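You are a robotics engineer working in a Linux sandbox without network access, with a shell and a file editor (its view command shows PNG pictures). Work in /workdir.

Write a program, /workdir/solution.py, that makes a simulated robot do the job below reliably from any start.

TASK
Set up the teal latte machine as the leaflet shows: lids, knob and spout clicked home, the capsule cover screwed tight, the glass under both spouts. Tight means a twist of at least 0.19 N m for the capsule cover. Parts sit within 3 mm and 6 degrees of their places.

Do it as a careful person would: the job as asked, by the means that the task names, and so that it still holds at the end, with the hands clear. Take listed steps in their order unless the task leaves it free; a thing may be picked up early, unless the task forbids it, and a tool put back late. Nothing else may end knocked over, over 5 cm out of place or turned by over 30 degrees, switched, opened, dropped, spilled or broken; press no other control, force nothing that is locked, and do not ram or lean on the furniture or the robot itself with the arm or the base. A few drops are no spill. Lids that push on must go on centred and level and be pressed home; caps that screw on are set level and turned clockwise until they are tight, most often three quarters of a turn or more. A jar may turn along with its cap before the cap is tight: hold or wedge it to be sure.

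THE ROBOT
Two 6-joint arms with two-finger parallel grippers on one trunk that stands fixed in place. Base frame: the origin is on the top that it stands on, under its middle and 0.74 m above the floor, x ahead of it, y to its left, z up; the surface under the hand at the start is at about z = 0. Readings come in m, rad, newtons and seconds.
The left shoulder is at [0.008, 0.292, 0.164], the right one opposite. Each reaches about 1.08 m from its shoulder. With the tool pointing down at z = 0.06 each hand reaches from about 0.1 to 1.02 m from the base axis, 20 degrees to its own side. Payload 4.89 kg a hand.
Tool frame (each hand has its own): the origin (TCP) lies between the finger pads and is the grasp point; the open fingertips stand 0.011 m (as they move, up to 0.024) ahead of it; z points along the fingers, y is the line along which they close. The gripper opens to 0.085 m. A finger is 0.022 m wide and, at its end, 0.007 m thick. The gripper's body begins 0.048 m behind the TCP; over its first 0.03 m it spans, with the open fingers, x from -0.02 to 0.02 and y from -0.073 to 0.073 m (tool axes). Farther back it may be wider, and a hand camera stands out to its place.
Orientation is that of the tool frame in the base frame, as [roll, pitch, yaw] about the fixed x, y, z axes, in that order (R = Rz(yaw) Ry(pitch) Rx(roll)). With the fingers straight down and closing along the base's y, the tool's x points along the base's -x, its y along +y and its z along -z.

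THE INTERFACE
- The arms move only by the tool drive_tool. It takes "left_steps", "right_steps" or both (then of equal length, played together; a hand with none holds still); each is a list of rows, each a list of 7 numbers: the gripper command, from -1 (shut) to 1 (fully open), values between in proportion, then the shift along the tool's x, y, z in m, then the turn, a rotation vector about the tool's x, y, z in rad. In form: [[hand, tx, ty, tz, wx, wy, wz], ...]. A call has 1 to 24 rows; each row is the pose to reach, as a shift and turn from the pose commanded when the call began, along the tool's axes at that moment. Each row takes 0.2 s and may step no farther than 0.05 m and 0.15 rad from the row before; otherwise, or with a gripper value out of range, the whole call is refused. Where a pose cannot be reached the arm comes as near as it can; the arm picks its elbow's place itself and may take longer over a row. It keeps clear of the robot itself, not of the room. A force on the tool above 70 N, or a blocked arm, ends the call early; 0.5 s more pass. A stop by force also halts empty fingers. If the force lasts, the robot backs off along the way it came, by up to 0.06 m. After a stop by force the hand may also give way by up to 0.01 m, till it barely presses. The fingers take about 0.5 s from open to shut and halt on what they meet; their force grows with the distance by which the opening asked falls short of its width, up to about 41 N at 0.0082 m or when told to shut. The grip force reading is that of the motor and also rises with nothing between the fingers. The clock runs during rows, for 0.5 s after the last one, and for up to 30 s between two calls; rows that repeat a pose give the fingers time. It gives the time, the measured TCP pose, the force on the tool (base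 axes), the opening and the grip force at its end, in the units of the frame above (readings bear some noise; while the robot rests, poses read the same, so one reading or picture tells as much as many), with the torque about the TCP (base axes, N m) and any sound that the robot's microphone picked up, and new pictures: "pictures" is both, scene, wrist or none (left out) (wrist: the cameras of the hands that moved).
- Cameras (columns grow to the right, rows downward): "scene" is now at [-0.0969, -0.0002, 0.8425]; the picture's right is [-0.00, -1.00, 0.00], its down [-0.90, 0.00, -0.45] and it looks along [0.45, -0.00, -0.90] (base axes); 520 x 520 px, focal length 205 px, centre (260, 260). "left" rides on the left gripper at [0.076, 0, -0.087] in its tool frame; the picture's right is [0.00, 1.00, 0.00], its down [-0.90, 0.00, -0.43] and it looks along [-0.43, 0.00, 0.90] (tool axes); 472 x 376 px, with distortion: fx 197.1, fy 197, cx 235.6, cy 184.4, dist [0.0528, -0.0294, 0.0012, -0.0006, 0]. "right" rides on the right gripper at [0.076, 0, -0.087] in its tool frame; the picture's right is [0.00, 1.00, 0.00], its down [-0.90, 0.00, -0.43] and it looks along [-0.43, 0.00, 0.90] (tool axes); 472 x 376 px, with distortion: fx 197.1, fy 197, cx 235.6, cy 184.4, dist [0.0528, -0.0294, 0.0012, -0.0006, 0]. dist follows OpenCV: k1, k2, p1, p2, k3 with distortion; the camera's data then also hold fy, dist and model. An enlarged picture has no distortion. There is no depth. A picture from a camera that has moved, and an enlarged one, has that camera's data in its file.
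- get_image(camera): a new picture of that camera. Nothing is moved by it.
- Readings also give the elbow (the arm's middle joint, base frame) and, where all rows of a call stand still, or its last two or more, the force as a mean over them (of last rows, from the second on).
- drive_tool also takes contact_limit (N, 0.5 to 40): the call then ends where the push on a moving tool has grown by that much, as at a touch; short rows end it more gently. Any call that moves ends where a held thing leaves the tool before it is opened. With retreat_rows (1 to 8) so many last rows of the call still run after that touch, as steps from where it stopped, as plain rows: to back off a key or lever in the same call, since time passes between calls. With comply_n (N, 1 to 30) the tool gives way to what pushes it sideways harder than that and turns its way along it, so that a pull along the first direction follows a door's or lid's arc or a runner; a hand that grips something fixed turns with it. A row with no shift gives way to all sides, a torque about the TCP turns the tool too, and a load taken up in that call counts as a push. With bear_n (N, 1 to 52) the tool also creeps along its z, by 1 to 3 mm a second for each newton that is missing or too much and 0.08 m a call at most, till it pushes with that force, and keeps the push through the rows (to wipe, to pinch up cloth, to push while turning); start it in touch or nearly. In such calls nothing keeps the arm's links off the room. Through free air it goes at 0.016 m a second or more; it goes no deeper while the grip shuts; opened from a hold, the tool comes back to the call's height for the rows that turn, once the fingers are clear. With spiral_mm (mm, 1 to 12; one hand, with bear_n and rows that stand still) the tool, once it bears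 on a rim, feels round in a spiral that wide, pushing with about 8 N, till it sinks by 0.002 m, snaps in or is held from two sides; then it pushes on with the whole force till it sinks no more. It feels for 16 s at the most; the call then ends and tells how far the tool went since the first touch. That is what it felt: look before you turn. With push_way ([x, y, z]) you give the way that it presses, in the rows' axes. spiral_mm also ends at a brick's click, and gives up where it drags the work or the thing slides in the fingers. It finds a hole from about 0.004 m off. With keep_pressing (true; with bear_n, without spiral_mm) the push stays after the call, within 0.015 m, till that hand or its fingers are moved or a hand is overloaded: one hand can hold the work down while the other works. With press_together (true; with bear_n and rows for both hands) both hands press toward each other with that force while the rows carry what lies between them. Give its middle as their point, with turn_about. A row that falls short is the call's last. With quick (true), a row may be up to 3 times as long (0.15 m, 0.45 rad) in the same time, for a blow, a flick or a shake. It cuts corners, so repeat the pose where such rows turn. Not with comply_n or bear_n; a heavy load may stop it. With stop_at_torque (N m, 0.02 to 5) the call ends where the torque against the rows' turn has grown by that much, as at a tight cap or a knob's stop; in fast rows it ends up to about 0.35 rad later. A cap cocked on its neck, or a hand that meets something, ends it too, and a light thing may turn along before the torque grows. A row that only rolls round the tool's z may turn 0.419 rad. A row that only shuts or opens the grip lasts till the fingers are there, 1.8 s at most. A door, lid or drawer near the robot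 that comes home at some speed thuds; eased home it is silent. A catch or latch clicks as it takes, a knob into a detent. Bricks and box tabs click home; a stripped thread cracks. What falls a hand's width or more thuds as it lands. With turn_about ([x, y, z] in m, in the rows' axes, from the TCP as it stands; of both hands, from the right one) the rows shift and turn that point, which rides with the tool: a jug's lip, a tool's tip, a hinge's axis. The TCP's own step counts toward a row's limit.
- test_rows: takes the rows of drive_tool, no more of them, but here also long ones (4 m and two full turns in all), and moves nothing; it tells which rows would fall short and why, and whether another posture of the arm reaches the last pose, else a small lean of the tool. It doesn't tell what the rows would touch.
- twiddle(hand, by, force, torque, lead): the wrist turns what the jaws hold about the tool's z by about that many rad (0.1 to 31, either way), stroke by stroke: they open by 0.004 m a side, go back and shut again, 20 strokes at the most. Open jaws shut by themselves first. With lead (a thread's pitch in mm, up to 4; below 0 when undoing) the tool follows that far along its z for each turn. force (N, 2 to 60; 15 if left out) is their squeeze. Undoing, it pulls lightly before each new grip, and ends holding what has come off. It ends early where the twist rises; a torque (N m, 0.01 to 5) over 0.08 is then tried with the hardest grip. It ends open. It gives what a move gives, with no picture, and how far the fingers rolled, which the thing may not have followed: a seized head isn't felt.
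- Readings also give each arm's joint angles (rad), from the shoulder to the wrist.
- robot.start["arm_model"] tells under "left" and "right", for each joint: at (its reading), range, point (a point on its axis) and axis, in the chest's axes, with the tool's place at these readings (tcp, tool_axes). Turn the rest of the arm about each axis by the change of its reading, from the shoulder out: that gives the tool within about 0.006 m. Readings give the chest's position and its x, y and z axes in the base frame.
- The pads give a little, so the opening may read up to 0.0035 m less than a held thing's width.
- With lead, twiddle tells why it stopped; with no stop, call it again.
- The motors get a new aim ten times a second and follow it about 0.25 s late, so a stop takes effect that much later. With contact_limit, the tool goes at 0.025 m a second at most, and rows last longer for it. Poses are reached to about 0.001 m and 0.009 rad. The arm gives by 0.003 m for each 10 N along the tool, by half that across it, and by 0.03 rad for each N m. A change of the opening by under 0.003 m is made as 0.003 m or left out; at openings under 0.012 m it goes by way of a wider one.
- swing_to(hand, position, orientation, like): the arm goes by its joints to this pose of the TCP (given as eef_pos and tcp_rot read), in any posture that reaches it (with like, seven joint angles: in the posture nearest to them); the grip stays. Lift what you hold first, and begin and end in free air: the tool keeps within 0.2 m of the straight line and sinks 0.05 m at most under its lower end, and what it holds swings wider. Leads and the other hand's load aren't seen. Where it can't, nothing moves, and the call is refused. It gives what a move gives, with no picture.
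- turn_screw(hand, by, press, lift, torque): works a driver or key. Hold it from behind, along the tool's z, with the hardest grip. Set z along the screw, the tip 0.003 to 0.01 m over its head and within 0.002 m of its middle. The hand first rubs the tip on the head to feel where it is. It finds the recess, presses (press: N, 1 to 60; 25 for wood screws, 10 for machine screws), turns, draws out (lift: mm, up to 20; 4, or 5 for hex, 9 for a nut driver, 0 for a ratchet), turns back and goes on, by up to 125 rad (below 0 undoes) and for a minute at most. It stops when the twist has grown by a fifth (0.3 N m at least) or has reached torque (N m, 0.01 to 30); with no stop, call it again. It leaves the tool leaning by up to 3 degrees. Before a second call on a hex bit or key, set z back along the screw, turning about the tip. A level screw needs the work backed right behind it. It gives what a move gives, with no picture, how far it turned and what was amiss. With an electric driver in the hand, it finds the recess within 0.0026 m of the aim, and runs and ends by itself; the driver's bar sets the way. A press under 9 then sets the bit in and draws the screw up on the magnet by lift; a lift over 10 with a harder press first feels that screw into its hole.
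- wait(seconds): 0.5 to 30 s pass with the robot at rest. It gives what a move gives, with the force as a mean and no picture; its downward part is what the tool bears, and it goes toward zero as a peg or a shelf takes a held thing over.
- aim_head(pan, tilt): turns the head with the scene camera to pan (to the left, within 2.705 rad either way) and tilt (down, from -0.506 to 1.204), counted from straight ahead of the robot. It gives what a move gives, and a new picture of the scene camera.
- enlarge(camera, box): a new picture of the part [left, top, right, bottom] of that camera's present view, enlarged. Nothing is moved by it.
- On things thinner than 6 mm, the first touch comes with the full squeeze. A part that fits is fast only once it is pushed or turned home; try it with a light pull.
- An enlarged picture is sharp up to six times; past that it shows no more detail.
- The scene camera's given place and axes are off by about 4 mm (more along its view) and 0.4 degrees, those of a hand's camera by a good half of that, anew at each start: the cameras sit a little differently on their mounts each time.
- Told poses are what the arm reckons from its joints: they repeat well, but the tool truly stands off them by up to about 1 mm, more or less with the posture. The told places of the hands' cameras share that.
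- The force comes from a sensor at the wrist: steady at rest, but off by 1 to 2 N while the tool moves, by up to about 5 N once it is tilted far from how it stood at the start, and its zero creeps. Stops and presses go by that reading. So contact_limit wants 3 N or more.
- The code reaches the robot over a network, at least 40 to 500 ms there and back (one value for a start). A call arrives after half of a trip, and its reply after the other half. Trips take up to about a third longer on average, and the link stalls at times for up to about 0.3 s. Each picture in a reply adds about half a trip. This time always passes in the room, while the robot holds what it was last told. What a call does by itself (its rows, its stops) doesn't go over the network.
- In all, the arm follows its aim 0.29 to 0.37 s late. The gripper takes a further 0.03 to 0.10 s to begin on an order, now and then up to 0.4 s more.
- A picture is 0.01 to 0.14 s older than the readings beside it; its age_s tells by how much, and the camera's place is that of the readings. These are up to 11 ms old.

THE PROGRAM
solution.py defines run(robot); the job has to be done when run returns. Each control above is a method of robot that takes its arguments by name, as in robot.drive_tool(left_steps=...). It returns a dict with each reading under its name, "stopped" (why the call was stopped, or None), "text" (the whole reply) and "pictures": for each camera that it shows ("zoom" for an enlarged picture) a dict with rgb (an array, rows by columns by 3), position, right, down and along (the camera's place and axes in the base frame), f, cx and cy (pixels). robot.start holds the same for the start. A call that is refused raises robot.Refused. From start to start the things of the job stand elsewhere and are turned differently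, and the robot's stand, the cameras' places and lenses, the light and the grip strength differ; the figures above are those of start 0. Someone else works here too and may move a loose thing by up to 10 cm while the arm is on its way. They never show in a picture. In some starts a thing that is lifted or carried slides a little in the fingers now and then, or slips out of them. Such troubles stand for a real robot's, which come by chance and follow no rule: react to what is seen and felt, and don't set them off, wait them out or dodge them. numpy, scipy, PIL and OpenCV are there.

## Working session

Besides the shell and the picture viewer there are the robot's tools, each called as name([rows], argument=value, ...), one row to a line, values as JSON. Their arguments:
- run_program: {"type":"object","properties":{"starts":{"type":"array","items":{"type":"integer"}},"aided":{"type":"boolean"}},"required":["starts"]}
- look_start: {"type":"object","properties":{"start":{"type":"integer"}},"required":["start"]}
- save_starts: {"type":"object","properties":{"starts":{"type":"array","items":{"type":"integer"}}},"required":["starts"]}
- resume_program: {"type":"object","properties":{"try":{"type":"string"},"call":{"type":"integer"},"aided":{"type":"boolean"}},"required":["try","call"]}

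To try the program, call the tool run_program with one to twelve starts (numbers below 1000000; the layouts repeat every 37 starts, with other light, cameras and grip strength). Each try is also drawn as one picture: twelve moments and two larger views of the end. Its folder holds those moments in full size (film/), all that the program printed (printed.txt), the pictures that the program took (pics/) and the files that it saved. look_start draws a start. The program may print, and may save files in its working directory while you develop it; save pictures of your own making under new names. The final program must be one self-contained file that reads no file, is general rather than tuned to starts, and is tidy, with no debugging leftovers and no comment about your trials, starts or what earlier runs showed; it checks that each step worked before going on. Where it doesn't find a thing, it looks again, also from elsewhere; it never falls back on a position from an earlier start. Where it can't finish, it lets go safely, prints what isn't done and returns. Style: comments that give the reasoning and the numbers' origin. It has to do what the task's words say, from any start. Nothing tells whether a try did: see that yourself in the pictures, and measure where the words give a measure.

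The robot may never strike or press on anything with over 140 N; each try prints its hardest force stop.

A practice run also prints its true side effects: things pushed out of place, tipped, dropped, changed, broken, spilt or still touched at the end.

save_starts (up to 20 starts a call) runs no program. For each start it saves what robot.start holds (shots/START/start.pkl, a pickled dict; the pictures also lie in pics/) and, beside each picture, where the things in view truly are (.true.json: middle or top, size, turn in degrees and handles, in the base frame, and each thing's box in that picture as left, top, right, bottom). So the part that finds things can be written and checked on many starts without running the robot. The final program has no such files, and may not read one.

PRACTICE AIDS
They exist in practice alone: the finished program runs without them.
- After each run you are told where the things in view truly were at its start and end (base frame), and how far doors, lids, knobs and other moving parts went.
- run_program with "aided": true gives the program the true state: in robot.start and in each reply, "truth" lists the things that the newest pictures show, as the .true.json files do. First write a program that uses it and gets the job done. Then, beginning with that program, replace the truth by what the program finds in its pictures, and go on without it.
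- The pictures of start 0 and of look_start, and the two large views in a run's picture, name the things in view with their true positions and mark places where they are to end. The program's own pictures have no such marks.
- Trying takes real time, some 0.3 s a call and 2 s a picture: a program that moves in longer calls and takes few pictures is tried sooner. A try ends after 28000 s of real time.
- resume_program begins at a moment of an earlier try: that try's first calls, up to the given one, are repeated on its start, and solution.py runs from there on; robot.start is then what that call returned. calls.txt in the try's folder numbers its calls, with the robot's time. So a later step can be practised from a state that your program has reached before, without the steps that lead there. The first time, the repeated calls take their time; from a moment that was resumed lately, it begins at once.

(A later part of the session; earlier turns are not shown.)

View /workdir/pics/m.png

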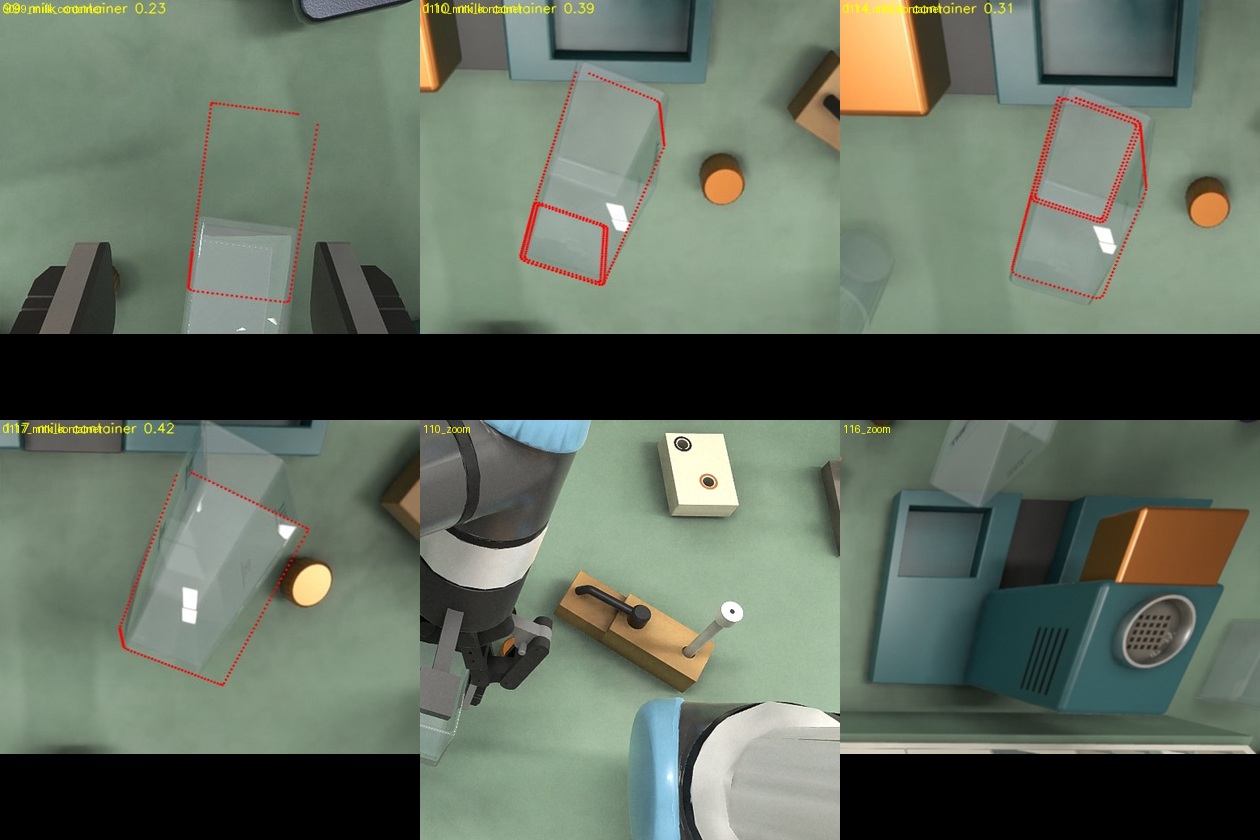

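```bash
cd /workdir && cat src/d_view.py src/e_find.py
```

```text
# ----------------------------------------------------- pictures and fitting

# What an edge counts that is out of sight: about as much as one that meets something by chance.
UNSEEN = .25
CHANCE = np.random.default_rng(0)


class View:
    """An enlarged picture, which has no distortion, with its camera.

    'told' is the camera's pose as the robot reckons it; 'mount' (shared by all views of
    that camera) holds the correction for how it really sits. What may hide an edge is listed in
    'places' (the things, as far as they are known), in 'screens' (the hands, as shape and
    pose) and in 'balls' (the arms, as x, y, z and radius).
    """

    def __init__(self, picture, told, mount, places, screens, balls):
        self.rgb, self.size = picture['rgb'], np.array(picture['rgb'].shape[1::-1])
        self.f, self.centre = picture['f'], np.array([picture['cx'], picture['cy']]) - .5
        self.told, self.mount, self.places, self.screens, self.balls = told, mount, places, screens, balls
        self._slopes = {}

    @property
    def pose(self):
        return self.told @ nudge(self.mount)

    def shrunk(self, factor):
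        cx, cy = (self.centre + .5) * factor
        rgb = cv2.resize(self.rgb, None, fx=factor, fy=factor, interpolation=cv2.INTER_AREA)
        return View(dict(rgb=rgb, f=self.f * factor, cx=cx, cy=cy),
                    self.told, self.mount, self.places, self.screens, self.balls)

    def pixels(self, in_camera):
        return in_camera[..., :2] / np.maximum(in_camera[..., 2:], 1e-3) * self.f + self.centre

    def project(self, points):
        return self.pixels(apply(inv(self.pose), points))

    def inside(self, pixels, border=3):
        return ((pixels > border) & (pixels < self.size - 1 - border)).all(-1)

    def tints(self, blur, black):
        """Log brightness, log(red / green) and log(blue / green): alike in light and in shade.

        'black' is added first, to keep the grain of dark places down.
        """
        light = cv2.GaussianBlur(np.log(self.rgb.astype(np.float32) + black), (0, 0), blur)
        return np.dstack([light.mean(2), light[..., ::2] - light[..., 1:2]])

    def slopes(self, blur):
        """The tints' gradients at this blur, along x and then along y, each in units of its own grain."""
        if blur not in self._slopes:
            image = self.tints(blur, 25)
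            gx, gy = cv2.Sobel(image, -1, 1, 0), cv2.Sobel(image, -1, 0, 1)
            grain = np.percentile(np.hypot(gx[::3, ::3], gy[::3, ::3]), 35, axis=(0, 1))
            grain = np.float32(math.sqrt(3) * np.maximum(grain, np.array([.012, .004, .004]) / blur))
            self._slopes[blur] = np.dstack([gx / grain, gy / grain])
        return self._slopes[blur]

    def crests(self):
        """For each of eight directions, how firm an edge across it lies within a pixel or two."""
        gx, gy = np.dsplit(self.slopes(1.2), 2)
        xx, xy, yy = (gx * gx).sum(2), (gx * gy).sum(2), (gy * gy).sum(2)
        out = np.zeros((8, *xx.shape), np.float32)
        for k in range(8):
            c, s = math.cos(k * math.pi / 8), math.sin(k * math.pi / 8)
            strength = np.sqrt(np.maximum(3 * (c * c * xx + 2 * c * s * xy + s * s * yy) - 2 * (xx + yy), 0))
            crest = firmness(strength) * (strength > .92 * cv2.dilate(strength, None))
            out[k] = cv2.blur(cv2.dilate(crest, None), (3, 3))
        out[:, [0, -1]] = out[:, :, [0, -1]] = UNSEEN
        return out

    def roughly_met(self, in_camera, normals, weight):
        """The share of these edge samples that lie on a crest, for each row of their points in the camera's frame."""
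        column, row = np.clip(np.rint(self.pixels(np.float32(in_camera))), 0, self.size - 1).astype(int).T
        direction = np.rint(np.arctan2(normals[:, 1], normals[:, 0]) * 8 / math.pi).astype(int) % 8
        return weight @ self.crests[direction[:, None], row, column] / weight.sum()

    def response(self, pixels, normals, tone, blur, averaged):
        """How strong an edge across these normals is at these pixels (rows by columns).

        Some edges are averaged over five places along them, which halves the grain.
        """
        steps = [averaged * normals[..., ::-1] * (k, -k) for k in (-6, -3, 0, 3, 6)]
        g = sum(cv2.remap(self.slopes(blur), (pixels + step).astype(np.float32), None, cv2.INTER_LINEAR)
                for step in steps) * np.where(averaged, .4, .2)
        nx, ny = normals[..., :1], normals[..., 1:]
        across = g[..., :3] * nx + g[..., 3:] * ny
        along = g[..., 3:] * nx - g[..., :3] * ny
        strength = np.sqrt(np.maximum((across ** 2 - 2 * along ** 2).sum(-1), 0))
        return np.where(tone * across.sum(-1) < 0, 0, strength)

    def hidden(self, in_camera, own=None):
        """Which of these points of the camera's frame lie behind something other than their own shape."""
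        pose = self.pose
        middles, rays = apply(inv(pose), self.balls[:, :3]), unit(in_camera)
        along = rays @ middles.T
        hidden = ((along > 0) & (along < np.linalg.norm(in_camera, axis=1)[:, None])
                  & ((middles ** 2).sum(1) - along ** 2 < self.balls[:, 3] ** 2)).any(1)
        for screen, place in self.screens + [(thing.shape, place) for thing, place in self.places.items()]:
            if screen.solids and screen.solids is not getattr(own, 'solids', None) and not hidden.all():
                there = inv(place) @ pose
                hidden[~hidden] = screen.hides(apply(there, in_camera[~hidden]), there[:3, 3], 1.2 * MM)
        return hidden

    def facing(self, shape, seen):
        """The samples of a shape that face the camera; their points in its frame, normals in the picture, weights.

        'seen' is the shape's pose in the camera's frame.
        """
        s = shape.samples[shape.shown(inv(seen)[:3, 3])]
        points = apply(seen, s[:, :3])
        step = self.pixels(apply(seen, s[:, :3] + 1e-4 * s[:, 3:6])) - self.pixels(points)
        # An edge that runs towards the camera is foreshortened, and counts for less.
        share = np.minimum(np.linalg.norm(step, axis=1) * np.abs(points[:, 2]) / self.f / 1e-4, 1)
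        # So do marks on a face that is seen at a grazing angle, since they crowd together.
        squarely = np.abs((unit(points) @ seen[:3, :3] * s[:, 6:9]).sum(1))
        share *= np.where((s[:, 6:9] == s[:, 9:12]).all(1), np.minimum(squarely / .3, 1), 1)
        keep = share > .25
        return s[keep], points[keep], unit(step[keep])[:, ::-1] * (1, -1), (share * s[:, 14])[keep]

    def edges(self, shape, seen):
        """Those of the facing samples that show in the picture; their pixels, normals, depths and weights."""
        s, points, normals, weight = self.facing(shape, seen)
        pixels = self.pixels(points)
        keep = self.inside(pixels) & (points[:, 2] > .03)
        keep[keep] = ~self.hidden(points[keep], shape)
        return s[keep], pixels[keep], normals[keep], points[keep, 2], weight[keep]


def firmness(strength):
    """0 for grain, towards 1 for any true edge: strong edges must not outvote faint ones."""
    return strength ** 2 / (strength ** 2 + 9)


def match(view, shape, seen, reach):
    """Pair each edge sample with the likeliest edge of the picture within reach (m) of it."""
    s, pixels, normals, depth, weight = view.edges(shape, seen)
    if len(s) < 4:
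        return None
    scale = view.f / np.median(depth)
    span = max(2.5, reach * scale)
    offsets = np.linspace(-span, span, 2 * min(30, int(2 * span)) + 1)
    probe = pixels[:, None] + normals[:, None] * offsets[:, None]
    # The edges of clear things are always faint. Others are averaged where they run straight for 24 pixels.
    averaged = shape.clear | (s[:, 15] * scale > 24)
    strength = view.response(probe, normals[:, None], s[:, 13:14], 1.2 if span < 12 else 2., averaged[:, None, None])
    left, middle, right = strength[:, :-2], strength[:, 1:-1], strength[:, 2:]
    merit = ((middle >= left) & (middle > right)) * firmness(middle) * middle ** .25
    merit = merit * np.exp(-(offsets[1:-1] / span) ** 2 * 1.5)
    row, best = np.arange(len(s)), merit.argmax(1)
    a, b, c = left[row, best], middle[row, best], right[row, best]
    peak = np.clip((a - c) / np.minimum(2 * (a - 2 * b + c), -1e-6), -.5, .5)
    offset = offsets[best + 1] + peak * (offsets[1] - offsets[0])
    return dict(points=s[:, :3], normals=normals, found=pixels + normals * offset[:, None],
                metres=depth / view.f, full=weight, weight=weight * firmness(b) * (merit[row, best] > 0))


def fit(terms, spread, reaches, start=0.):
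    """Move the parameters from their start till the shapes' edges lie on those of the pictures.

    terms: (view, shape, function from the parameters to the shape's pose in the camera's frame).
    spread: how large each parameter is expected to be. reaches: the shrinking search width, in mm.
    Gives the parameters and the share of the edges that were met.
    """
    x = np.zeros(len(spread)) + start
    for reach in reaches:
        pairs = [(view, seen, match(view, shape, seen(x), reach * MM)) for view, shape, seen in terms]
        pairs = [pair for pair in pairs if pair[2]]
        if not pairs:
            return x, 0.

        def gaps(x):
            return np.concatenate([((view.pixels(apply(seen(x), m['points'])) - m['found'])
                                    * m['normals']).sum(1) * m['metres'] for view, seen, m in pairs])

        weight, full, metres = (np.concatenate([m[key] for _, _, m in pairs])
                                for key in ('weight', 'full', 'metres'))
        gap = gaps(x)
        slope = np.array([(gaps(x + step) - gap) / 1e-3 for step in np.diag(spread * 1e-3)]).T
        # Neighbouring samples err together, hence the generous 0.6 mm for each.
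        noise = np.maximum(.6 * MM, metres)
        here, change = x / spread, np.zeros(len(x))
        for _ in range(6):
            width = np.maximum(reach * .3 * MM, .6 * metres)
            w = weight / (1 + ((gap + slope @ change) / width) ** 2) ** 2 / noise ** 2
            normal = slope.T @ (slope * w[:, None]) + np.eye(len(x))
            change = -np.linalg.solve(normal, slope.T @ (w * gap) + here)
        x = x + change * spread
    met = np.exp(-(gaps(x) / np.maximum(.7 * MM, 1.3 * metres)) ** 2)
    return x, float((weight * met).sum() / full.sum())


def refit(view, shape, pose, spread, reaches=(5, 3, 2, 1.2, .8, .8), about=None):
    """A shape's pose by this view, and the share of its edges that it shows there.

    The spread counts in the shape's own frame, or in the frame 'about'.
    """
    about = pose if about is None else about
    seen, rest = inv(view.pose) @ about, inv(about) @ pose
    x, met = fit([(view, shape, lambda x: seen @ nudge(x) @ rest)], spread, reaches)
    return about @ nudge(x) @ rest, met


def visible(view, shape, pose):
    """The share of a shape's edges, of those that face the camera, that nothing hides or cuts off."""
    seen = inv(view.pose) @ pose
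    return len(view.edges(shape, seen)[0]) / max(1, len(view.facing(shape, seen)[0]))


def hunt(view, shape, pose, spread, about):
    """The few shifts and turns, of thousands within this spread, that bring most of a shape's edges together."""
    s, _, normals, depth, weight = view.edges(shape, inv(view.pose) @ pose)
    if len(s) < 8:
        return []
    some = np.s_[::1 + len(s) // 100]
    points, seen = apply(inv(about) @ pose, s[some, :3]), inv(view.pose) @ about
    best = np.zeros((1, 6))
    # Each round scatters less widely round the best of the last, and looks at a finer picture (pixels to the mm).
    for scatter, fineness, kept in ((1, .7, 24), (.3, 1, 14), (.12, 1.6, 6)):
        coarse = view.shrunk(min(1., fineness / MM * np.median(depth) / view.f))
        tries = np.vstack([best, *(best[:, None] + CHANCE.normal(0, scatter, (len(best), 4000 // len(best), 6)))])
        steps = tries * spread
        moved = points @ Rotation.from_rotvec(-steps[:, 3:]).as_matrix() + steps[:, None, :3]
        merits = coarse.roughly_met(apply(seen, moved), normals[some], weight[some]) - .003 * (tries ** 2).sum(1)
        chosen = []
        for _ in range(kept):
            chosen.append(merits.argmax())
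            merits[((moved[:, ::5] - moved[chosen[-1], ::5]) ** 2).sum(2).mean(1) < (2 * MM) ** 2] = -1
        best = tries[chosen]
    return best * spread


def seek(view, shape, pose, spreads, about, doubt=.04):
    """A shape's pose by a sharp view, and the share of its edges met.

    It is expected within the first spread of this pose, but may lie anywhere within the second. A plain fit
    would then settle on a neighbouring edge, such as the grid's next slot or a shadow's rim. A far pose
    has to beat the near one by the share 'doubt'.
    """
    def shown(there):
        return view.edges(shape, inv(view.pose) @ there)[4].sum() + 1

    def worth(found, met):
        """Nothing is gained by hiding edges, and of two fits that are alike the nearer is the likelier."""
        stray = np.linalg.norm(apply(found, shape.hull) - apply(pose, shape.hull), axis=1).mean()
        return UNSEEN + (met - UNSEEN) * min(1., shown(found) / shown(pose)) - 5 * stray

    near, far = spreads
    plain = refit(view, shape, pose, near, (2.5, 1.5, 1, .8, .8), about)
    rivals = [refit(view, shape, there @ inv(about) @ pose, np.maximum(near, far / 3), (1.5, 1, .8, .8), there)
              for there in (about @ nudge(x) for x in hunt(view, shape, pose, far, about))]
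    return max([plain] + rivals, key=lambda result: worth(*result) + doubt * (result is plain))


# ---------------------------------------------------------- finding things

# The job's share of the bench, in cells of 1 cm.
CELLS = np.array([(x, y, 0) for x in np.arange(-.03, .7, .01) for y in np.arange(-.54, .63, .01)])
# Hues as log(red / green) and log(blue / green), less those of the bench's top in the same
# picture. That takes out the light and the camera's colour cast.
HUES = [('bench', 0, 0), ('clear', .03, .06), ('grey', .15, .12), ('cream', .19, .02), ('teal', -.3, .15),
        ('teal', -.1, .16), ('brown', .36, -.23), ('brown', .58, -.45), ('purple', .6, .85)]
# A shape that lies right has 0.6 to 0.9 of its edges met, one that lies wrong less than half.
SEEN = .5
# The merit of a right guess is 0.5 to 0.8; a wrong one gets near that only on another thing, which that then claims.
FOUND = .45
# How far a first guess may be off: shift (m) and turn (rad) in level axes, the camera's own errors included.
GUESSED = np.array([5, 5, 1.5, .3, .3, 4]) * MM_DEG
# The same, as a rule and at the worst, by a camera whose mount is known: on the bench, and stuck in a hole or a seat.
ON_BENCH = np.array([[4, 4, .7, .15, .15, 3], [6, 6, .3, 0, 0, 5]]) * MM_DEG
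STUCK = np.array([[3, 3, .7, 1.5, 1.5, 3], [3, 3, .7, 2.5, 2.5, 5]]) * MM_DEG
# Just let go in its seat. Between the pads, with y from one to the other; a round head may also roll there.
LET_GO = np.array([[2, 2, 1.5, 1.5, 1.5, 2], [4, 4, 3, 4, 4, 4]]) * MM_DEG
IN_HAND = np.array([[.4, .6, .5, .4, .3, .5], [4, .6, 5, .6, 5, .6]]) * MM_DEG
BY_ITS_HEAD = np.array([[.4, .6, .5, .4, .3, .5], [4, .6, 5, 2, 3, 4]]) * MM_DEG
# Closing in on a seat: the whole machine, and then the host with its play.
AS_A_WHOLE, WITH_PLAY = np.array([[1.5, 1.5, .7, .15, .15, .7], [1, 1, .4, .1, .1, .7]]) * MM_DEG


def without(places, *things):
    return {thing: pose for thing, pose in places.items() if thing not in things}


def at(image, pixels):
    return image[np.rint(pixels[:, 1]).astype(int), np.rint(pixels[:, 0]).astype(int)]


class Search:
    """One view, made ready for trying a thing at many places: its hues, and its edges where nothing known shows."""

    def __init__(self, view):
        # The tolerances below, which count in pixels, suit at most 0.9 of them to the millimetre.
        sight = np.r_[(view.size / 2 - view.centre) / view.f, 1]
        scale = view.f * max(-sight @ view.pose[2, :3], .3) / view.pose[2, 3]
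        self.view = view = view.shrunk(min(1., 900 / scale))
        self.cells = CELLS[clearance(CELLS + 3 * MM * UP, without(view.places, BENCH)) > 8 * MM]
        self.open = self.unexplained()
        hues = view.tints(1.2, 8)[..., 1:]
        bare = at(hues, self.showing(0)[1])
        bare = bare[::1 + len(bare) // 400]
        # The bench's top has one hue all over, so that is the commonest.
        alike = np.linalg.norm(bare[:, None] - bare, axis=2) < .03
        bench = np.median(bare[alike[alike.sum(1).argmax()]], 0) if len(bare) else 0
        self.hue = self.open * np.argmin([((hues - bench - np.float32(hue[1:])) ** 2).sum(2) for hue in HUES], 0)
        view.crests[:, ~self.open] = UNSEEN

    def unexplained(self):
        """The pixels that show neither the robot nor a thing that is known."""
        view = self.view
        columns, rows = view.size // 4
        grid = (np.dstack(np.meshgrid(range(columns), range(rows))).reshape(-1, 2) + .5) * view.size / (columns, rows)
        rays = np.c_[(grid - view.centre) / view.f, np.ones(len(grid))]
        depths = view.pose[2, 3] / np.maximum(-rays @ view.pose[2, :3], .2)
        free = np.uint8(~view.hidden(rays * depths[:, None])).reshape(rows, columns)
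        free = cv2.resize(free, tuple(view.size), interpolation=cv2.INTER_NEAREST) > 0
        free[[0, -1]] = free[:, [0, -1]] = False
        return free

    def showing(self, height):
        """The points at this height over the free cells that show in the view, with their pixels and depths."""
        points = self.cells + height * UP
        in_camera = apply(inv(self.view.pose), points)
        pixels = self.view.pixels(in_camera)
        keep = self.view.inside(pixels) & (in_camera[:, 2] > .05)
        keep[keep] = at(self.open, pixels[keep])
        return points[keep], pixels[keep], in_camera[keep, 2]

    def blobs(self, thing, height, radius, fill):
        """The points at this height where a patch of about the thing's size has its colours, the likeliest first.

        A thin thing fills only so much of the patch.
        """
        points, pixels, depths = self.showing(height)
        sums = cv2.integral(np.uint8(np.isin(self.hue, [k for k, hue in enumerate(HUES) if hue[0] in thing.colours])))

        def share(reach):
            half = np.maximum(reach * self.view.f / depths, 1.5)[:, None]
            low, high = (np.clip(np.rint(pixels + side * half), 0, self.view.size) for side in (-1, 1))
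            a, b, c, d = (at(sums, np.c_[x[:, 0], y[:, 1]]) for x in (low, high) for y in (low, high))
            return (a - b - c + d) / (high - low).prod(1)

        # A wall has the colour all round, a part only in the middle.
        merits = share(.45 * radius) + share(.8 * radius) - 1.5 * share(2 * radius)
        for _ in range(6):
            if merits.max(initial=0) < .3 * fill:
                return
            best = points[merits.argmax()]
            yield best
            merits[np.linalg.norm(points - best, axis=1) < max(.8 * radius, .025)] = 0

    def guesses(self, thing, rest, yaws, spot=None):
        """(share of its edges that are roughly met, pose) for a thing that rests in this way, the best first.

        It is tried round this spot, or else wherever its colours show.
        """
        hull = apply(rest, thing.shape.hull)
        middle = (hull.min(0) + hull.max(0)) / 2
        radius = np.hypot(*(hull - middle)[:, :2].T).max()
        fill = min(1., .8 * cv2.contourArea(cv2.convexHull(np.float32(hull[:, :2] / radius))))
        step, reach = max(2.5 * MM, radius / 40), max(.02, .5 * radius)
        steps = np.arange(-reach, reach + MM, step)
        camera, out = inv(self.view.pose), []
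        offsets = np.array([(x, y, 0) for x in steps for y in steps])
        for blob in self.blobs(thing, middle[2], radius, fill) if spot is None else [spot]:
            best = 0, None
            for yaw in np.arange(yaws[0], yaws[1] + 1e-3, min(2.2 * step / radius, 20 * DEG)):
                pose = standing(*blob[:2], yaw) @ shift(-middle[0], -middle[1]) @ rest
                _, points, normals, weight = self.view.facing(thing.shape, camera @ pose)
                some = np.s_[::1 + len(points) // 80]
                met = self.view.roughly_met(points[some] + offsets[:, None] @ camera[:3, :3].T, normals[some], weight[some])
                best = max(best, (met.max(), shift(*offsets[met.argmax()]) @ pose), key=lambda guess: guess[0])
            out.append(best)
        return sorted(out, key=lambda guess: -guess[0])


def middle_of(thing, pose):
    """A level frame in the middle of a thing."""
    return shift(*apply(pose, thing.shape.hull).mean(0))


def kept_level(thing, pose, found):
    """The pose, slid and turned over what it stands on as far as it was found to be."""
    before, after = middle_of(thing, pose), middle_of(thing, found)
    return standing(*after[:2, 3], yaw_of(found @ inv(pose)), before[2, 3]) @ inv(before) @ pose


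def judge(views, thing, pose):
    """A thing's pose by the best of these views, the share of its edges that they meet, and how much they show.

    The last is 1 for each sharp view of the whole thing.
    """
    shares = np.array([visible(view, thing.shape, pose) for view in views])
    # A view is sharp with 0.8 pixels to the millimetre, or with 40 across the thing.
    scales = np.array([view.f / norm(view.pose[:3, 3] - pose[:3, 3]) for view in views])
    weights = shares ** 2 * np.minimum(1, scales * max(1 / 800, thing.radius / 60))
    best = [k for k in np.argsort(-weights)[:3] if shares[k] > .4]
    if not best:
        return pose, 0., 0.
    reaches = max(7, 60 * thing.radius), 5, 3, 2, 1.2
    fits = [refit(views[k], thing.shape, pose, GUESSED, reaches, middle_of(thing, pose)) for k in best]
    met = np.average([met for _, met in fits], weights=weights[best])
    return kept_level(thing, pose, fits[0][0]), met, weights[best].sum()


def merit(met, shown):
    """The share of a thing's edges that are met, drawn towards chance where little of it shows."""
    return (met * shown + UNSEEN * .2) / (shown + .2)


def candidates(rests, views):
    """(merit, thing, pose) for all that looks like a thing in one of its rests, the best first."""
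    guesses, judged = [], []
    for search in map(Search, views):
        for thing, rest, yaws in rests:
            guesses += [(rough, thing, pose) for rough, pose in search.guesses(thing, rest, yaws)[:3] if rough > .3]
    for _, thing, pose in sorted(guesses, key=lambda guess: -guess[0]):
        if not any(other is thing and alike(thing, pose, found) for _, other, found in judged):
            found, met, shown = judge(views, thing, pose)
            judged.append((merit(met, shown), thing, found))
    return sorted(judged, key=lambda candidate: -candidate[0])


def locate(view, thing, pose):
    """A thing's pose by a sharp view, from a guess up to 12 mm off, and the share of its edges met."""
    if not on_bench(thing, pose):
        return seek(view, thing.shape, pose, STUCK, middle_of(thing, pose))
    found, met = seek(view, thing.shape, pose, ON_BENCH, middle_of(thing, pose))
    return kept_level(thing, pose, found), met


def identify(view, rests, hunch):
    """(merit, thing, pose) for the thing, in one of its rests, that best explains a sharp view of a hunch's place."""
    def fitted(guesses):
        fits = [(thing, *locate(view, thing, pose)) for thing, pose in guesses]
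        return [(merit(met, visible(view, thing.shape, pose) ** 2), thing, pose, met)
                for thing, pose, met in fits if vacant(thing, pose, view.places)]

    def evidence(rival):
        """The edges that are met beyond what a wrong attitude meets. Most things that fall stay upright."""
        _, thing, pose, met = rival
        return view.edges(thing.shape, inv(view.pose) @ pose)[4].sum() * (met - .35) * (1 if fallen(pose) else 1.15)

    search, spot = Search(view), middle_of(*hunch)[:3, 3]
    guesses = sorted(((rough, thing, pose) for thing, rest, yaws in rests
                      for rough, pose in search.guesses(thing, rest, yaws, spot)), key=lambda guess: -guess[0])
    rivals = fitted([hunch] + [guess[1:] for guess in guesses[:5]])
    _, best, *_ = max(rivals, key=lambda rival: rival[0], default=(0, None))
    # The share of edges that are met would favour an attitude that shows nothing but an outline.
    rivals += fitted([(thing, pose) for _, thing, pose in guesses[5:] if thing is best])
    return max((rival for rival in rivals if rival[1] is best), key=evidence, default=(0, *hunch))[:3]


def alike(thing, a, b):
    step = inv(a) @ b
    return norm(step[:3, 3]) < 5 * MM and lean_of(step) < .2 and abs(wrap(yaw_of(step), thing.period or 1e-9)) < .1


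def on_bench(thing, pose):
    return thing.shape.heights(pose)[0] < 3.5 * MM


def fallen(pose):
    return lean_of(pose) > 45 * DEG


def vacant(thing, pose, places):
    """Whether none of these things stands on the bench where this one would."""
    points = np.vstack([thing.shape.hull, [frame[:3, 3] for frame, _ in thing.shape.blocks]])
    others = {other: there for other, there in without(places, BENCH, ROOM).items() if on_bench(other, there)}
    return not on_bench(thing, pose) or clearance(apply(pose, points), others).min() > -3 * MM
```

```bash
cd /workdir && cat src/i_look.py src/h_plan.py
```

```text
# -------------------------------------------------------------- surveying

# A square of the bench, to be searched in one picture, and the places of such squares.
PATCH = Thing('patch', Shape().mark(110, 110, 0, 10).mark(55, 55, 0, 10))
PATCHES = [shift(x, y) for x in (.1, .3, .5) for y in (-.42, -.22, -.02, .18, .36, .54)]
# From this merit on, a guess is worth a close look.
HUNCH = .33


class Surveyor(Planner):
    """Finds the things: the scene camera gives hunches, which a hand's camera confirms."""

    def __init__(self, robot):
        super().__init__(robot)
        self.ready = False
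        self.unfound = set()

    def idle(self, hand, rests):
        """Bring an arm into one of these rests; if need be, the other arm makes way first."""
        other = self.other(hand)
        for aside in [other.joints, *self.rests(other)[:5]]:
            if self.gets_to(other, [aside]) and self.gets_to(hand, rests):
                return
        raise Trouble(f'no free way for the {hand.side} hand')

    def retire(self, *hands):
        for hand in hands:
            self.idle(hand, self.rests(hand)[:6])

    # --- looking

    def middle_view(self):
        """The scene camera's view of the middle of the bench, up to the leaflet's height."""
        return self.look(None, [(x, y, z) for x, z in ((.2, 0), (.72, .38)) for y in (-.3, .32)], 0)

    def tiles(self):
        """The scene camera's view of the whole bench, in six pictures that overlap."""
        return [self.look(None, [(x + a, y + b, 0) for a in (-.17, .17) for b in (-.19, .19)], 0)
                for x in (.15, .45) for y in (-.34, .02, .38)]

    def glance(self, thing, pose, hands, margin):
        """A picture of a thing by the first of these cameras that has it in sight as it stands; or None."""
        for hand in hands:
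            view = self.outlook(hand)
            sight = view.pose[:3, 3] - pose[:3, 3]
            # At six times, a hand's camera has 1.8 pixels to the millimetre at 0.65 m.
            near = hand is None or norm(sight) < min(.65, 1.5 * sight[2])
            if near and visible(view, thing.shape, pose) > (.6 if thing is MACHINE else .9):
                return self.look(hand, apply(pose, thing.shape.hull), margin)
        return None

    def eye_at(self, hand, point, distance, heading, slant):
        """The tool pose from which the hand's camera looks at this point, this far off the vertical.

        The point is put 15 degrees above the picture's middle, where the fingers don't hide it.
        """
        sight = unit(hand.camera.on_carrier[:3, :3] @ (0, -math.tan(15 * DEG), 1))
        tool = turn(z=heading) @ turn(y=math.pi - slant + math.asin(-sight[0]))
        return shift(*point) @ tool @ shift(*-(hand.camera.on_carrier[:3, 3] + distance * sight))

    def go_and_see(self, hand, thing, pose, margin, headings=np.arange(8) * 45 * DEG, distance=.38):
        """A picture of a thing from the place that shows most of it for the least way; or None."""
        self.retire(self.other(hand))
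        points = apply(pose, thing.shape.hull)
        # Seen from 24 degrees off the vertical, both the top and the sides of a thing show well.
        slants, headings = np.transpose(list(itertools.product(np.array([24, 12, 36]) * DEG, headings)))
        joints = hand.solve([self.eye_at(hand, (points.min(0) + points.max(0)) / 2, distance, heading, slant)
                             for slant, heading in zip(slants, headings)])
        free = self.space(hand).gaps(joints, hand.width, hand.load) > .025
        ways = np.abs(joints - hand.joints) @ (1, 1, 1, .5, .5, .3) + 4 * np.abs(slants - 24 * DEG)
        merits = {k: visible(self.outlook(hand, joints[k]), thing.shape, pose) - .02 * ways[k]
                  for k in np.flatnonzero(free)}
        best = [joints[k] for k in sorted(merits, key=merits.get, reverse=True)[:3] if merits[k] > .2]
        return self.look(hand, points, margin) if self.gets_to(hand, best) else None

    def close_look(self, thing, pose, margin):
        """A picture of a thing by a hand's camera, a free and near one if it can be; or None."""
        hands = sorted(self.hands, key=lambda hand: (bool(hand.load), norm(hand.base * hand.mirror - pose[:3, 3])))
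        return (self.glance(thing, pose, hands, margin)
                or next(filter(None, (self.go_and_see(hand, thing, pose, margin) for hand in hands)), None))

    # --- the cameras' mounts

    def calibrate(self, hand):
        """Find how the hand's camera really sits, from views of the machine from three sides."""
        machine = self.places[MACHINE]
        headings = yaw_of(machine) + (90 - hand.mirror[1] * np.array([0, -80, 80])) * DEG
        views = list(filter(None, (self.go_and_see(hand, MACHINE, machine, .02, heading + np.array([0, -.3, .3]), .33)
                                   for heading in headings)))
        terms = [(view, MACHINE.shape, lambda x, view=view: inv(view.told @ nudge(x[6:])) @ machine @ nudge(x[:6]))
                 for view in views]
        spread = np.r_[(10, 10, .3, .03, .03, 1) * MM_DEG, (3.5, 3.5, 3.5, .25, .25, .25) * MM_DEG]
        # By the scene camera the machine may be 20 mm off, as far as from one of its edges to the next.
        starts = [np.zeros(6)] + [x for view in views for x in hunt(view, MACHINE.shape, machine, spread[:6], machine)[:2]]
        x, met = max((fit(terms, spread, (7, 5, 3, 2, 1.2, .8, .8), np.r_[start, np.zeros(6)]) for start in starts),
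                     key=lambda result: result[1])
        if len(views) < 2 or met < SEEN:
            raise Trouble(f'the {hand.side} camera does not show the machine where it was found')
        hand.camera.mount[:] = x[6:]
        self.places[MACHINE] = machine @ nudge(x[:6])

    def get_bearings(self):
        """Find the machine and the leaflet, and by the machine how the three cameras sit."""
        for thing in (MACHINE, LEAFLET, ROOM):
            self.places.pop(thing, None)
        views = [self.middle_view()]
        for hand in (*self.hands, None):
            for worth, thing, pose in candidates(self.attitudes([MACHINE, LEAFLET]), views):
                if worth > FOUND and vacant(thing, pose, self.places):
                    self.places.setdefault(thing, pose)
            if MACHINE in self.places and LEAFLET in self.places:
                break
            if hand is None:
                raise Trouble('the machine and its leaflet are not both in sight')
            self.retire(hand)
            views = [self.middle_view(), self.look(hand, [(.2, -.5, 0), (.2, .5, 0), (.7, 0, .4)], 0)]
        self.places[ROOM] = self.places[LEAFLET]
        # The hunches keep the shoulders off the tall things while the hands go round the machine.
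        self.hunches = []
        self.suspect(self.tiles())
        guessed = self.places[MACHINE]
        for hand in self.hands:
            self.calibrate(hand)
        self.retire(*self.hands)
        view, machine = self.middle_view(), self.places[MACHINE]
        # The scene camera's error shifts all things about alike.
        error = shift(*machine[:3, 3] - guessed[:3, 3])
        self.hunches = [(thing, error @ pose) for thing, pose in self.hunches]
        start = np.r_[(inv(view.told) @ error @ view.pose)[:3, 3], view.mount[3:]]
        mount, met = fit([(view, MACHINE.shape, lambda x: inv(view.told @ nudge(x)) @ machine)],
                         (4, 4, 6, .4, .4, .4) * MM_DEG, (5, 5, 3, 2, 1.2, 1), start)
        if met < SEEN:
            raise Trouble('the scene camera does not show the machine where the hands saw it')
        self.scene.mount[:] = mount
        self.places[ROOM] = self.places[LEAFLET] = refit(
            view, LEAFLET.shape, error @ self.places[LEAFLET], (6, 6, .5, .05, .05, .5) * MM_DEG, (10, 7, 5, 3, 2))[0]
        self.ready = True

    # --- keeping track

    def suspect(self, views):
        self.hunches += [(thing, pose) for worth, thing, pose in candidates(self.attitudes(self.missing()), views)
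                         if worth > HUNCH]

    def review(self):
        """Someone else works here too: see that what stands loose, and is in sight, has stayed where it was."""
        for thing, pose in without(self.places, BENCH, MAST, LEAFLET, ROOM).items():
            view = on_bench(thing, pose) and self.glance(thing, pose, [*self.hands, None], .015)
            if view:
                found, met, _ = judge([view], thing, pose)
                if met < .4 or norm(found[:3, 3] - pose[:3, 3]) > 5 * MM:
                    self.lose(thing, pose)

    def follow_hunches(self):
        """Take a close look at each hunch, and keep what that shows."""
        while hunches := self.open_hunches():
            thing, pose = hunches[0]
            view = self.close_look(thing, pose, .04)
            self.tried.append((thing, pose))
            if not view:
                continue
            view.places = without(self.with_seated({**self.places, thing: pose}), thing)
            worth, thing, found = identify(view, self.attitudes(self.missing()), (thing, pose))
            # Far from the picture's middle, only a very good fit is taken without a second look.
            aside = norm((middle_of(thing, found) - middle_of(*hunches[0]))[:2, 3]) > .015
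            if worth > (.7 if aside else FOUND):
                self.places[thing] = found
                self.with_seated(self.places)
            elif aside and worth > HUNCH:
                self.hunches.insert(0, (thing, found))

    def survey(self, part):
        """Know where everything is. What has been searched for in vain is searched for again when its turn comes."""
        if self.ready:
            self.review()
        else:
            self.get_bearings()
        self.follow_hunches()
        sought = set(self.missing()) - self.unfound | {MACHINE, part}
        for patch in [None] + sorted(PATCHES, key=lambda patch: min(norm(patch[:3, 3] - point) for point in self.trail)):
            if not sought & set(self.missing()):
                break
            if patch is None:
                self.retire(*[hand for hand in self.hands if not hand.load])
            self.suspect([self.middle_view(), *self.tiles()] if patch is None
                         else list(filter(None, [self.close_look(PATCH, patch, .03)])))
            self.follow_hunches()
        self.hunches, self.tried, self.unfound = [], [], set(self.missing())
        for thing in {MACHINE, part} & self.unfound:
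            # Next time it is also looked for lying down.
            self.dropped.add(thing)
            self.failures[thing] += 1
            raise Trouble(f'the {thing.name} is nowhere to be seen')


# --------------------------------------------------------------- planning

# rest: the idle arm's joints. tool: the pose, in the part's frame, of the grip as it is turned for taking.
# spot: where on the bench the part goes (None: into its seat), spin: how it is turned there.
Plan = namedtuple('Plan', 'cost part hand rest grip tool spot spin')

# Room between each finger and a part, on the way to it and from it.
PLAY = 6 * MM
# The tray is let into its bay this far out, so that the fingers stay in front of the machine.
TRAY_OUT = 26 * MM
# An idle arm holds its hand high: (pan in degrees towards the middle, lift, elbow).
RESTS = np.array([(pan * DEG, lift, elbow, lift + elbow, math.pi / 2, 0) for pan, lift, elbow in
                  ((0, -.25, 1.7), (0, -.7, 1.95), (-25, -.25, 1.7), (-25, -.7, 1.95), (20, -.15, 1.55), (25, -.7, 1.95),
                   (0, -.15, 1.35), (0, -1.05, 2.05), (25, -1.05, 2.05), (50, -1.05, 2.05), (20, .15, .9),
                   (45, -.1, 1.), (45, .25, .75), (45, -.4, 1.1), (60, -.05, .75), (60, .3, .5), (75, 0, .6))])


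def opened(width):
    return min(.085, width + 2 * PLAY)


def chain(corners, count):
    """Poses along the straight lines between these."""
    return [corners[0]] + [between(a, b, k / count) for a, b in zip(corners, corners[1:]) for k in range(1, count + 1)]


def hover(part, pose, tool):
    """The tool above its grip on a part, with the fingertips 35 mm higher than the part."""
    tool = pose @ tool
    return raised(tool, part.shape.heights(pose)[1] + .035 - apply(tool, (0, 0, fingertip(.085)))[2])


def backed(tool):
    """The tool drawn back so far that its fingers are clear of what they held."""
    return tool @ shift(z=-.05)


class Planner(Cell):
    """Works out which hand takes a part, how, and what has to make way first."""

    def __init__(self, robot):
        super().__init__(robot)
        self.failures = Counter()

    def loose(self, places):
        return {part: places[part] for part in PARTS if part in places and part not in self.seated + list(IN_BLOCK)}

    def seat_of(self, part, host=None):
        """Where the hand lets go of a part, by its host's place or by this pose of the host."""
        seat = (self.places[part.host] if host is None else host) @ part.seat
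        return seat @ shift(y=-TRAY_OUT) if part is TRAY else seat

    def way_in(self, part, goal):
        """A part's poses on its way to a goal: where it is looked at, just before it enters, and there."""
        def off(front, height):
            return shift(*self.places.get(MACHINE, goal)[:3, :3] @ (0, -front, height)) @ goal

        if on_bench(part, goal):
            return [raised(goal, .04), raised(goal, 4 * MM), goal]
        if part is GLASS:
            # It slides in from the front, sinking as it goes: the milk spout passes only 5 mm over its rim.
            return [off(.08, 4.5 * MM), off(0, 2 * MM), goal]
        # The hand is too tall to lift the grid straight over the tray, under the machine's head.
        return [off(.02 * (part is GRID), part.depth + .035), off(0, part.depth + 3 * MM), goal]

    def tray_push(self, hand, places):
        """The shut fingers' poses above the tray's front, before it, and where it is home; or None."""
        machine, fingers = self.places[MACHINE], hand_balls(0)[0]
        ways = []
        for lean, spin in itertools.product((12, 22), (0, 45, -45, 90, -90)):
            tool = tool_at((3 * MM, 0, .018), 90 * DEG, lean * DEG, 0) @ turn(z=spin * DEG)
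            middles = apply(tool, fingers[:, :3])
            foremost = (middles[:, 1] + fingers[:, 3])[middles[:, 2] < .032].max()
            ways.append([machine @ shift(0, -.082 - foremost - front, height) @ tool
                         for front, height in ((TRAY_OUT + 6 * MM, .05), (TRAY_OUT + 6 * MM, 0), (0, 0))])
        space = Space(hand, without(places, TRAY), self.other(hand), None)
        gaps = space.line_gaps([chain(way, 3) for way in ways], 0)
        return ways[gaps.argmax()] if gaps.max() > 3 * MM else None

    def fingertip_press(self, hand, part):
        """The shut fingers' poses above a part's top and on it; or None."""
        top, ways = apply(self.places[part], (0, 0, part.height)), []
        for tilt, yaw in itertools.product((0, 12, -12, 25, -25), range(0, 360, 30)):
            # A tilted hand presses with the lower corner of its pads, 11 mm off their middle.
            tool = tool_at(top, yaw * DEG, tilt * DEG, 0) @ shift(x=-11 * MM * np.sign(tilt))
            ways.append([raised(tool, .03), tool])
        gaps = Space(hand, without(self.places, part), self.other(hand), self.other(hand).joints).line_gaps(ways, 0)
        costs = np.arange(len(ways)) // 12 + .2 * np.abs(hand.solve([way[0] for way in ways]) - hand.joints).sum(1)
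        costs = np.where(gaps > 3 * MM, costs + .01 / np.maximum(gaps, 1e-4), np.inf)
        return ways[costs.argmin()] if np.isfinite(costs.min()) else None

    def rests(self, hand):
        """The postures in which this arm may idle, its present one first."""
        rests = RESTS[self.space(hand, beside=False).gaps(RESTS, .085, hand.load) > .012]
        return sorted(rests, key=lambda rest: np.abs(rest - hand.joints).max() > .05) or [hand.joints]

    def options(self, part, pose, grips, places, line):
        """For each hand and each grip that has room along line(tool): the cost, the part's turn, and the line.

        'pose' is where the part is when it is taken or let go.
        """
        spaces = {hand: Space(hand, without(places, part), self.other(hand), None) for hand in self.hands}
        out = {}
        for grip in grips:
            # The fingers come from above, and they close level on a part that lies.
            rises = [(pose @ spin @ grip.tool)[2] for spin in part.turns]
            spins = [spin for spin, rise in zip(part.turns, rises)
                     if rise[2] < -.3 and (abs(rise[1]) < .1 or not fallen(pose))]
            lines = [line(spin @ grip.tool) for spin in spins]
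            for hand in self.hands if lines else ():
                gaps = spaces[hand].line_gaps(lines, opened(grip.width))
                pan, _, elbow, _, _, roll = hand.solve([poses[-1] for poses in lines]).T
                strain = .15 * np.abs(roll) + 3 * np.maximum(np.abs(elbow - 1.7) - .7, 0) + 1.5 * np.maximum(pan - .8, 0)
                costs = np.where(gaps > 2.5 * MM, .02 / np.maximum(gaps, 1e-4) + strain, np.inf)
                best = costs.argmin()
                if np.isfinite(costs[best]):
                    out[hand, grip] = costs[best], spins[best], lines[best]
        return out

    def takes(self, part, places):
        pose = places[part]
        return self.options(part, pose, part.fallen_grips if fallen(pose) else part.grips, places,
                            lambda tool: chain([hover(part, pose, tool), pose @ tool], 3))

    def puts(self, part, goal, places, takes):
        """The options for bringing a part to a goal, among these pairs of a hand and a grip."""
        way = chain(self.way_in(part, goal), 3)
        hulls = np.array([apply(pose, part.shape.hull) for pose in way])
        if clearance(hulls, self.loose(without(places, part))).min() < 4 * MM:
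            return {}
        if not on_bench(part, goal):
            # The cover is turned about the tool's axis, and a push across that axis bends the wrist.
            steepest = 0 if part is COVER else 15 if part.catch and part not in IN_BLOCK else 90
            hands = [hand for hand in self.hands if part is not TRAY or self.tray_push(hand, places)]
            takes = [(hand, grip) for hand, grip in takes if hand in hands and grip.tilt <= steepest]
        out = self.options(part, goal, dict.fromkeys(grip for _, grip in takes), places,
                           lambda tool: [pose @ tool for pose in way] + [backed(goal @ tool)])
        return {pair: out[pair] for pair in takes if pair in out}

    def plan(self, part, spot=None, taken=None):
        """The best way to bring a part to this spot, or else to its seat; or None.

        It is taken from its place, unless it has been taken by an earlier plan.
        """
        goal = self.seat_of(part) if spot is None else spot
        takes = ({(taken.hand, taken.grip): (0, taken.tool @ inv(taken.grip.tool), [taken.hand.pose])} if taken
                 else self.takes(part, self.places))
        plans, beside = [], {}
        for (hand, grip), put in self.puts(part, goal, self.places, takes).items():
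            if hand not in beside:
                beside[hand] = [(rest, Space(hand, {}, self.other(hand), rest)) for rest in self.rests(self.other(hand))]
            take = takes[hand, grip]
            cost = take[0] + put[0] + grip.cost + self.failures[hand, grip] ** 2 + self.failures[hand, part]
            joints = hand.solve(take[2] + put[2])
            clear = ((order, rest) for order, (rest, space) in enumerate(beside[hand])
                     if space.gaps(joints, .085).min() > 5 * MM)
            plans += [Plan(cost + .3 * order, part, hand, rest, grip, take[1] @ grip.tool, spot, put[1] @ inv(take[1]))
                      for order, rest in itertools.islice(clear, 2)]
        for plan in sorted(plans, key=lambda plan: plan.cost)[:8]:
            hand = plan.hand
            above, entry = hand.solve([takes[hand, plan.grip][2][0], self.way_in(part, goal @ plan.spin)[0] @ plan.tool])
            there, back = (Space(hand, places, self.other(hand), plan.rest)
                           for places in (self.places, without(self.places, part)))
            if ((taken or there.route(hand.joints, above, .085) is not None)
                    and back.route(above, entry, plan.grip.width, (part, inv(plan.tool))) is not None):
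                return plan
        return None

    def spots(self, part, here, rest):
        """Poses in which a part may wait on the bench in this rest, the roomiest and those nearest to 'here' first."""
        if part in IN_BLOCK and not fallen(rest):
            # It can't stand, but in a hole. In its own, with its arm swung past the knob, the spout has most room.
            for yaw in (140, 133, 147) if part is SPOUT and part.host in self.seated else ():
                yield raised(self.seat_of(part), part.catch) @ turn(z=yaw * DEG)
            for yaw in range(0, 360, 45) if BLOCK in self.places else ():
                yield self.places[BLOCK] @ shift(*IN_BLOCK[part][:3, 3]) @ turn(z=yaw * DEG)
            return
        radius = np.hypot(*apply(rest, part.shape.hull)[:, :2].T).max()
        points = np.array([(x, y, .01) for x in np.arange(.1, .53, .02) for y in np.arange(-.44, .47, .02)])
        room = clearance(points, without(self.places, part, BENCH)) - radius
        for hand in self.hands:
            # The shoulder sweeps 0.22 m round the arm's foot.
            room = np.minimum(room, np.hypot(*(points - hand.base * hand.mirror)[:, :2].T) - .2 - radius / 2)
        # The lane in front of the bay stays free for the tray, the grid and the glass.
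        machine = self.places.get(MACHINE, np.eye(4))
        u, v = apply(inv(machine), points)[:, :2].T
        room = np.minimum(room, np.maximum(np.abs(u) - .06, -v - .17) - radius)
        away = np.hypot(*(points - here[:3, 3])[:, :2].T)
        merit = np.minimum(room, .07) - .04 * away
        yaws = (0, 90, 45, -45, 180, -90, 135, -135)[:8 if fallen(rest) else 4 if len(part.turns) < 3 else 1]
        for _ in range(5):
            best = points[merit.argmax()]
            if room[merit.argmax()] < .015:
                return
            for yaw in yaws:
                yield standing(*best[:2], yaw_of(machine) + yaw * DEG) @ rest
            merit[np.hypot(*(points - best)[:, :2].T) < .07] = -1

    def aside(self, part, helps, rest=np.eye(4)):
        """A plan that sets a loose part down on a free spot where it helps; or None."""
        takes = self.takes(part, self.places)
        for spot in self.spots(part, self.places[part], rest) if takes else ():
            if self.puts(part, spot, self.places, takes) and helps({**self.places, part: spot}):
                if plan := self.plan(part, spot):
                    return plan
        return None

    def parking(self, hand):
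        """A pose on the bench at which this hand can set down what it holds; or None."""
        part, held = hand.load[0], (hand, Grip(inv(hand.load[1]), hand.width, 0, 0))
        # If it fits none of its rests, it is let down as it hangs from upright fingers.
        hanging = turn(y=math.pi) @ hand.load[1]
        hanging = raised(hanging, max(-part.shape.heights(hanging)[0], fingertip(hand.width)))
        for rest in [np.eye(4), *(rest for rest, _ in part.falls), hanging]:
            for spot in self.spots(part, hand.load_pose, rest):
                for _, spin, _ in self.puts(part, spot, self.places, [held]).values():
                    if self.route(hand, hand.solve(hand.carrying_to(self.way_in(part, spot @ spin)[0]))[0]) is not None:
                        return spot @ spin
        return None

    def reaches(self, part, goal, places):
        """Whether one grip serves both to take a part and to bring it to a goal."""
        return bool(self.puts(part, goal, places, self.takes(part, places)))

    def righting(self, part, twice=True):
        """A plan that turns a fallen part towards its feet, or else lays it where that can be done; or None."""
        def onward(places):
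            supposed = copy.copy(self)
            supposed.places = places
            return supposed.plan(part) or supposed.righting(part, False)

        lean = lean_of(self.places[part])
        for rest in sorted([np.eye(4)] + [rest for rest, _ in part.falls], key=lean_of):
            if lean_of(rest) < lean - .1:
                plan = self.aside(part, bool, rest)
            else:
                plan = twice and lean_of(rest) < lean + .1 and self.aside(part, onward, rest)
            if plan:
                return plan
        return None

    def detour(self, part):
        """A plan for a move to a free spot that brings this part nearer to its seat; or None.

        The part itself may wait there, turned for a better grip, or what stands in its way.
        """
        goal = self.seat_of(part)

        def direct(places):
            return self.reaches(part, goal, places)

        def by_a_spot(places):
            return bool(self.takes(part, places)
                        and self.puts(part, goal, places, list(itertools.product(self.hands, part.grips))))

        if fallen(self.places[part]):
            plan = self.righting(part)
        else:
            plan = part not in IN_BLOCK and by_a_spot(self.places) and self.aside(part, direct)
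        if plan:
            return plan
        # What is in the way shows when the loose parts are put back, the farthest first, on a bare bench.
        loose = self.loose(without(self.places, part))
        places, blocking = without(self.places, *loose), []
        works = direct if direct(places) else by_a_spot
        ends = np.array([self.places[part][:2, 3], goal[:2, 3]])
        nearest = sorted(loose, key=lambda other: np.hypot(*(ends - loose[other][:2, 3]).T).min())
        for other in nearest[::-1] if works(places) else ():
            if works({**places, other: loose[other]}):
                places[other] = loose[other]
            else:
                blocking.insert(0, other)
        # If those are hemmed in themselves, their neighbours go first.
        for other in blocking + [other for other in nearest[:4] if blocking and other not in blocking]:
            plan = self.aside(other, lambda after: works({**places, other: after[other]}))
            if plan:
                return plan
        return None
```

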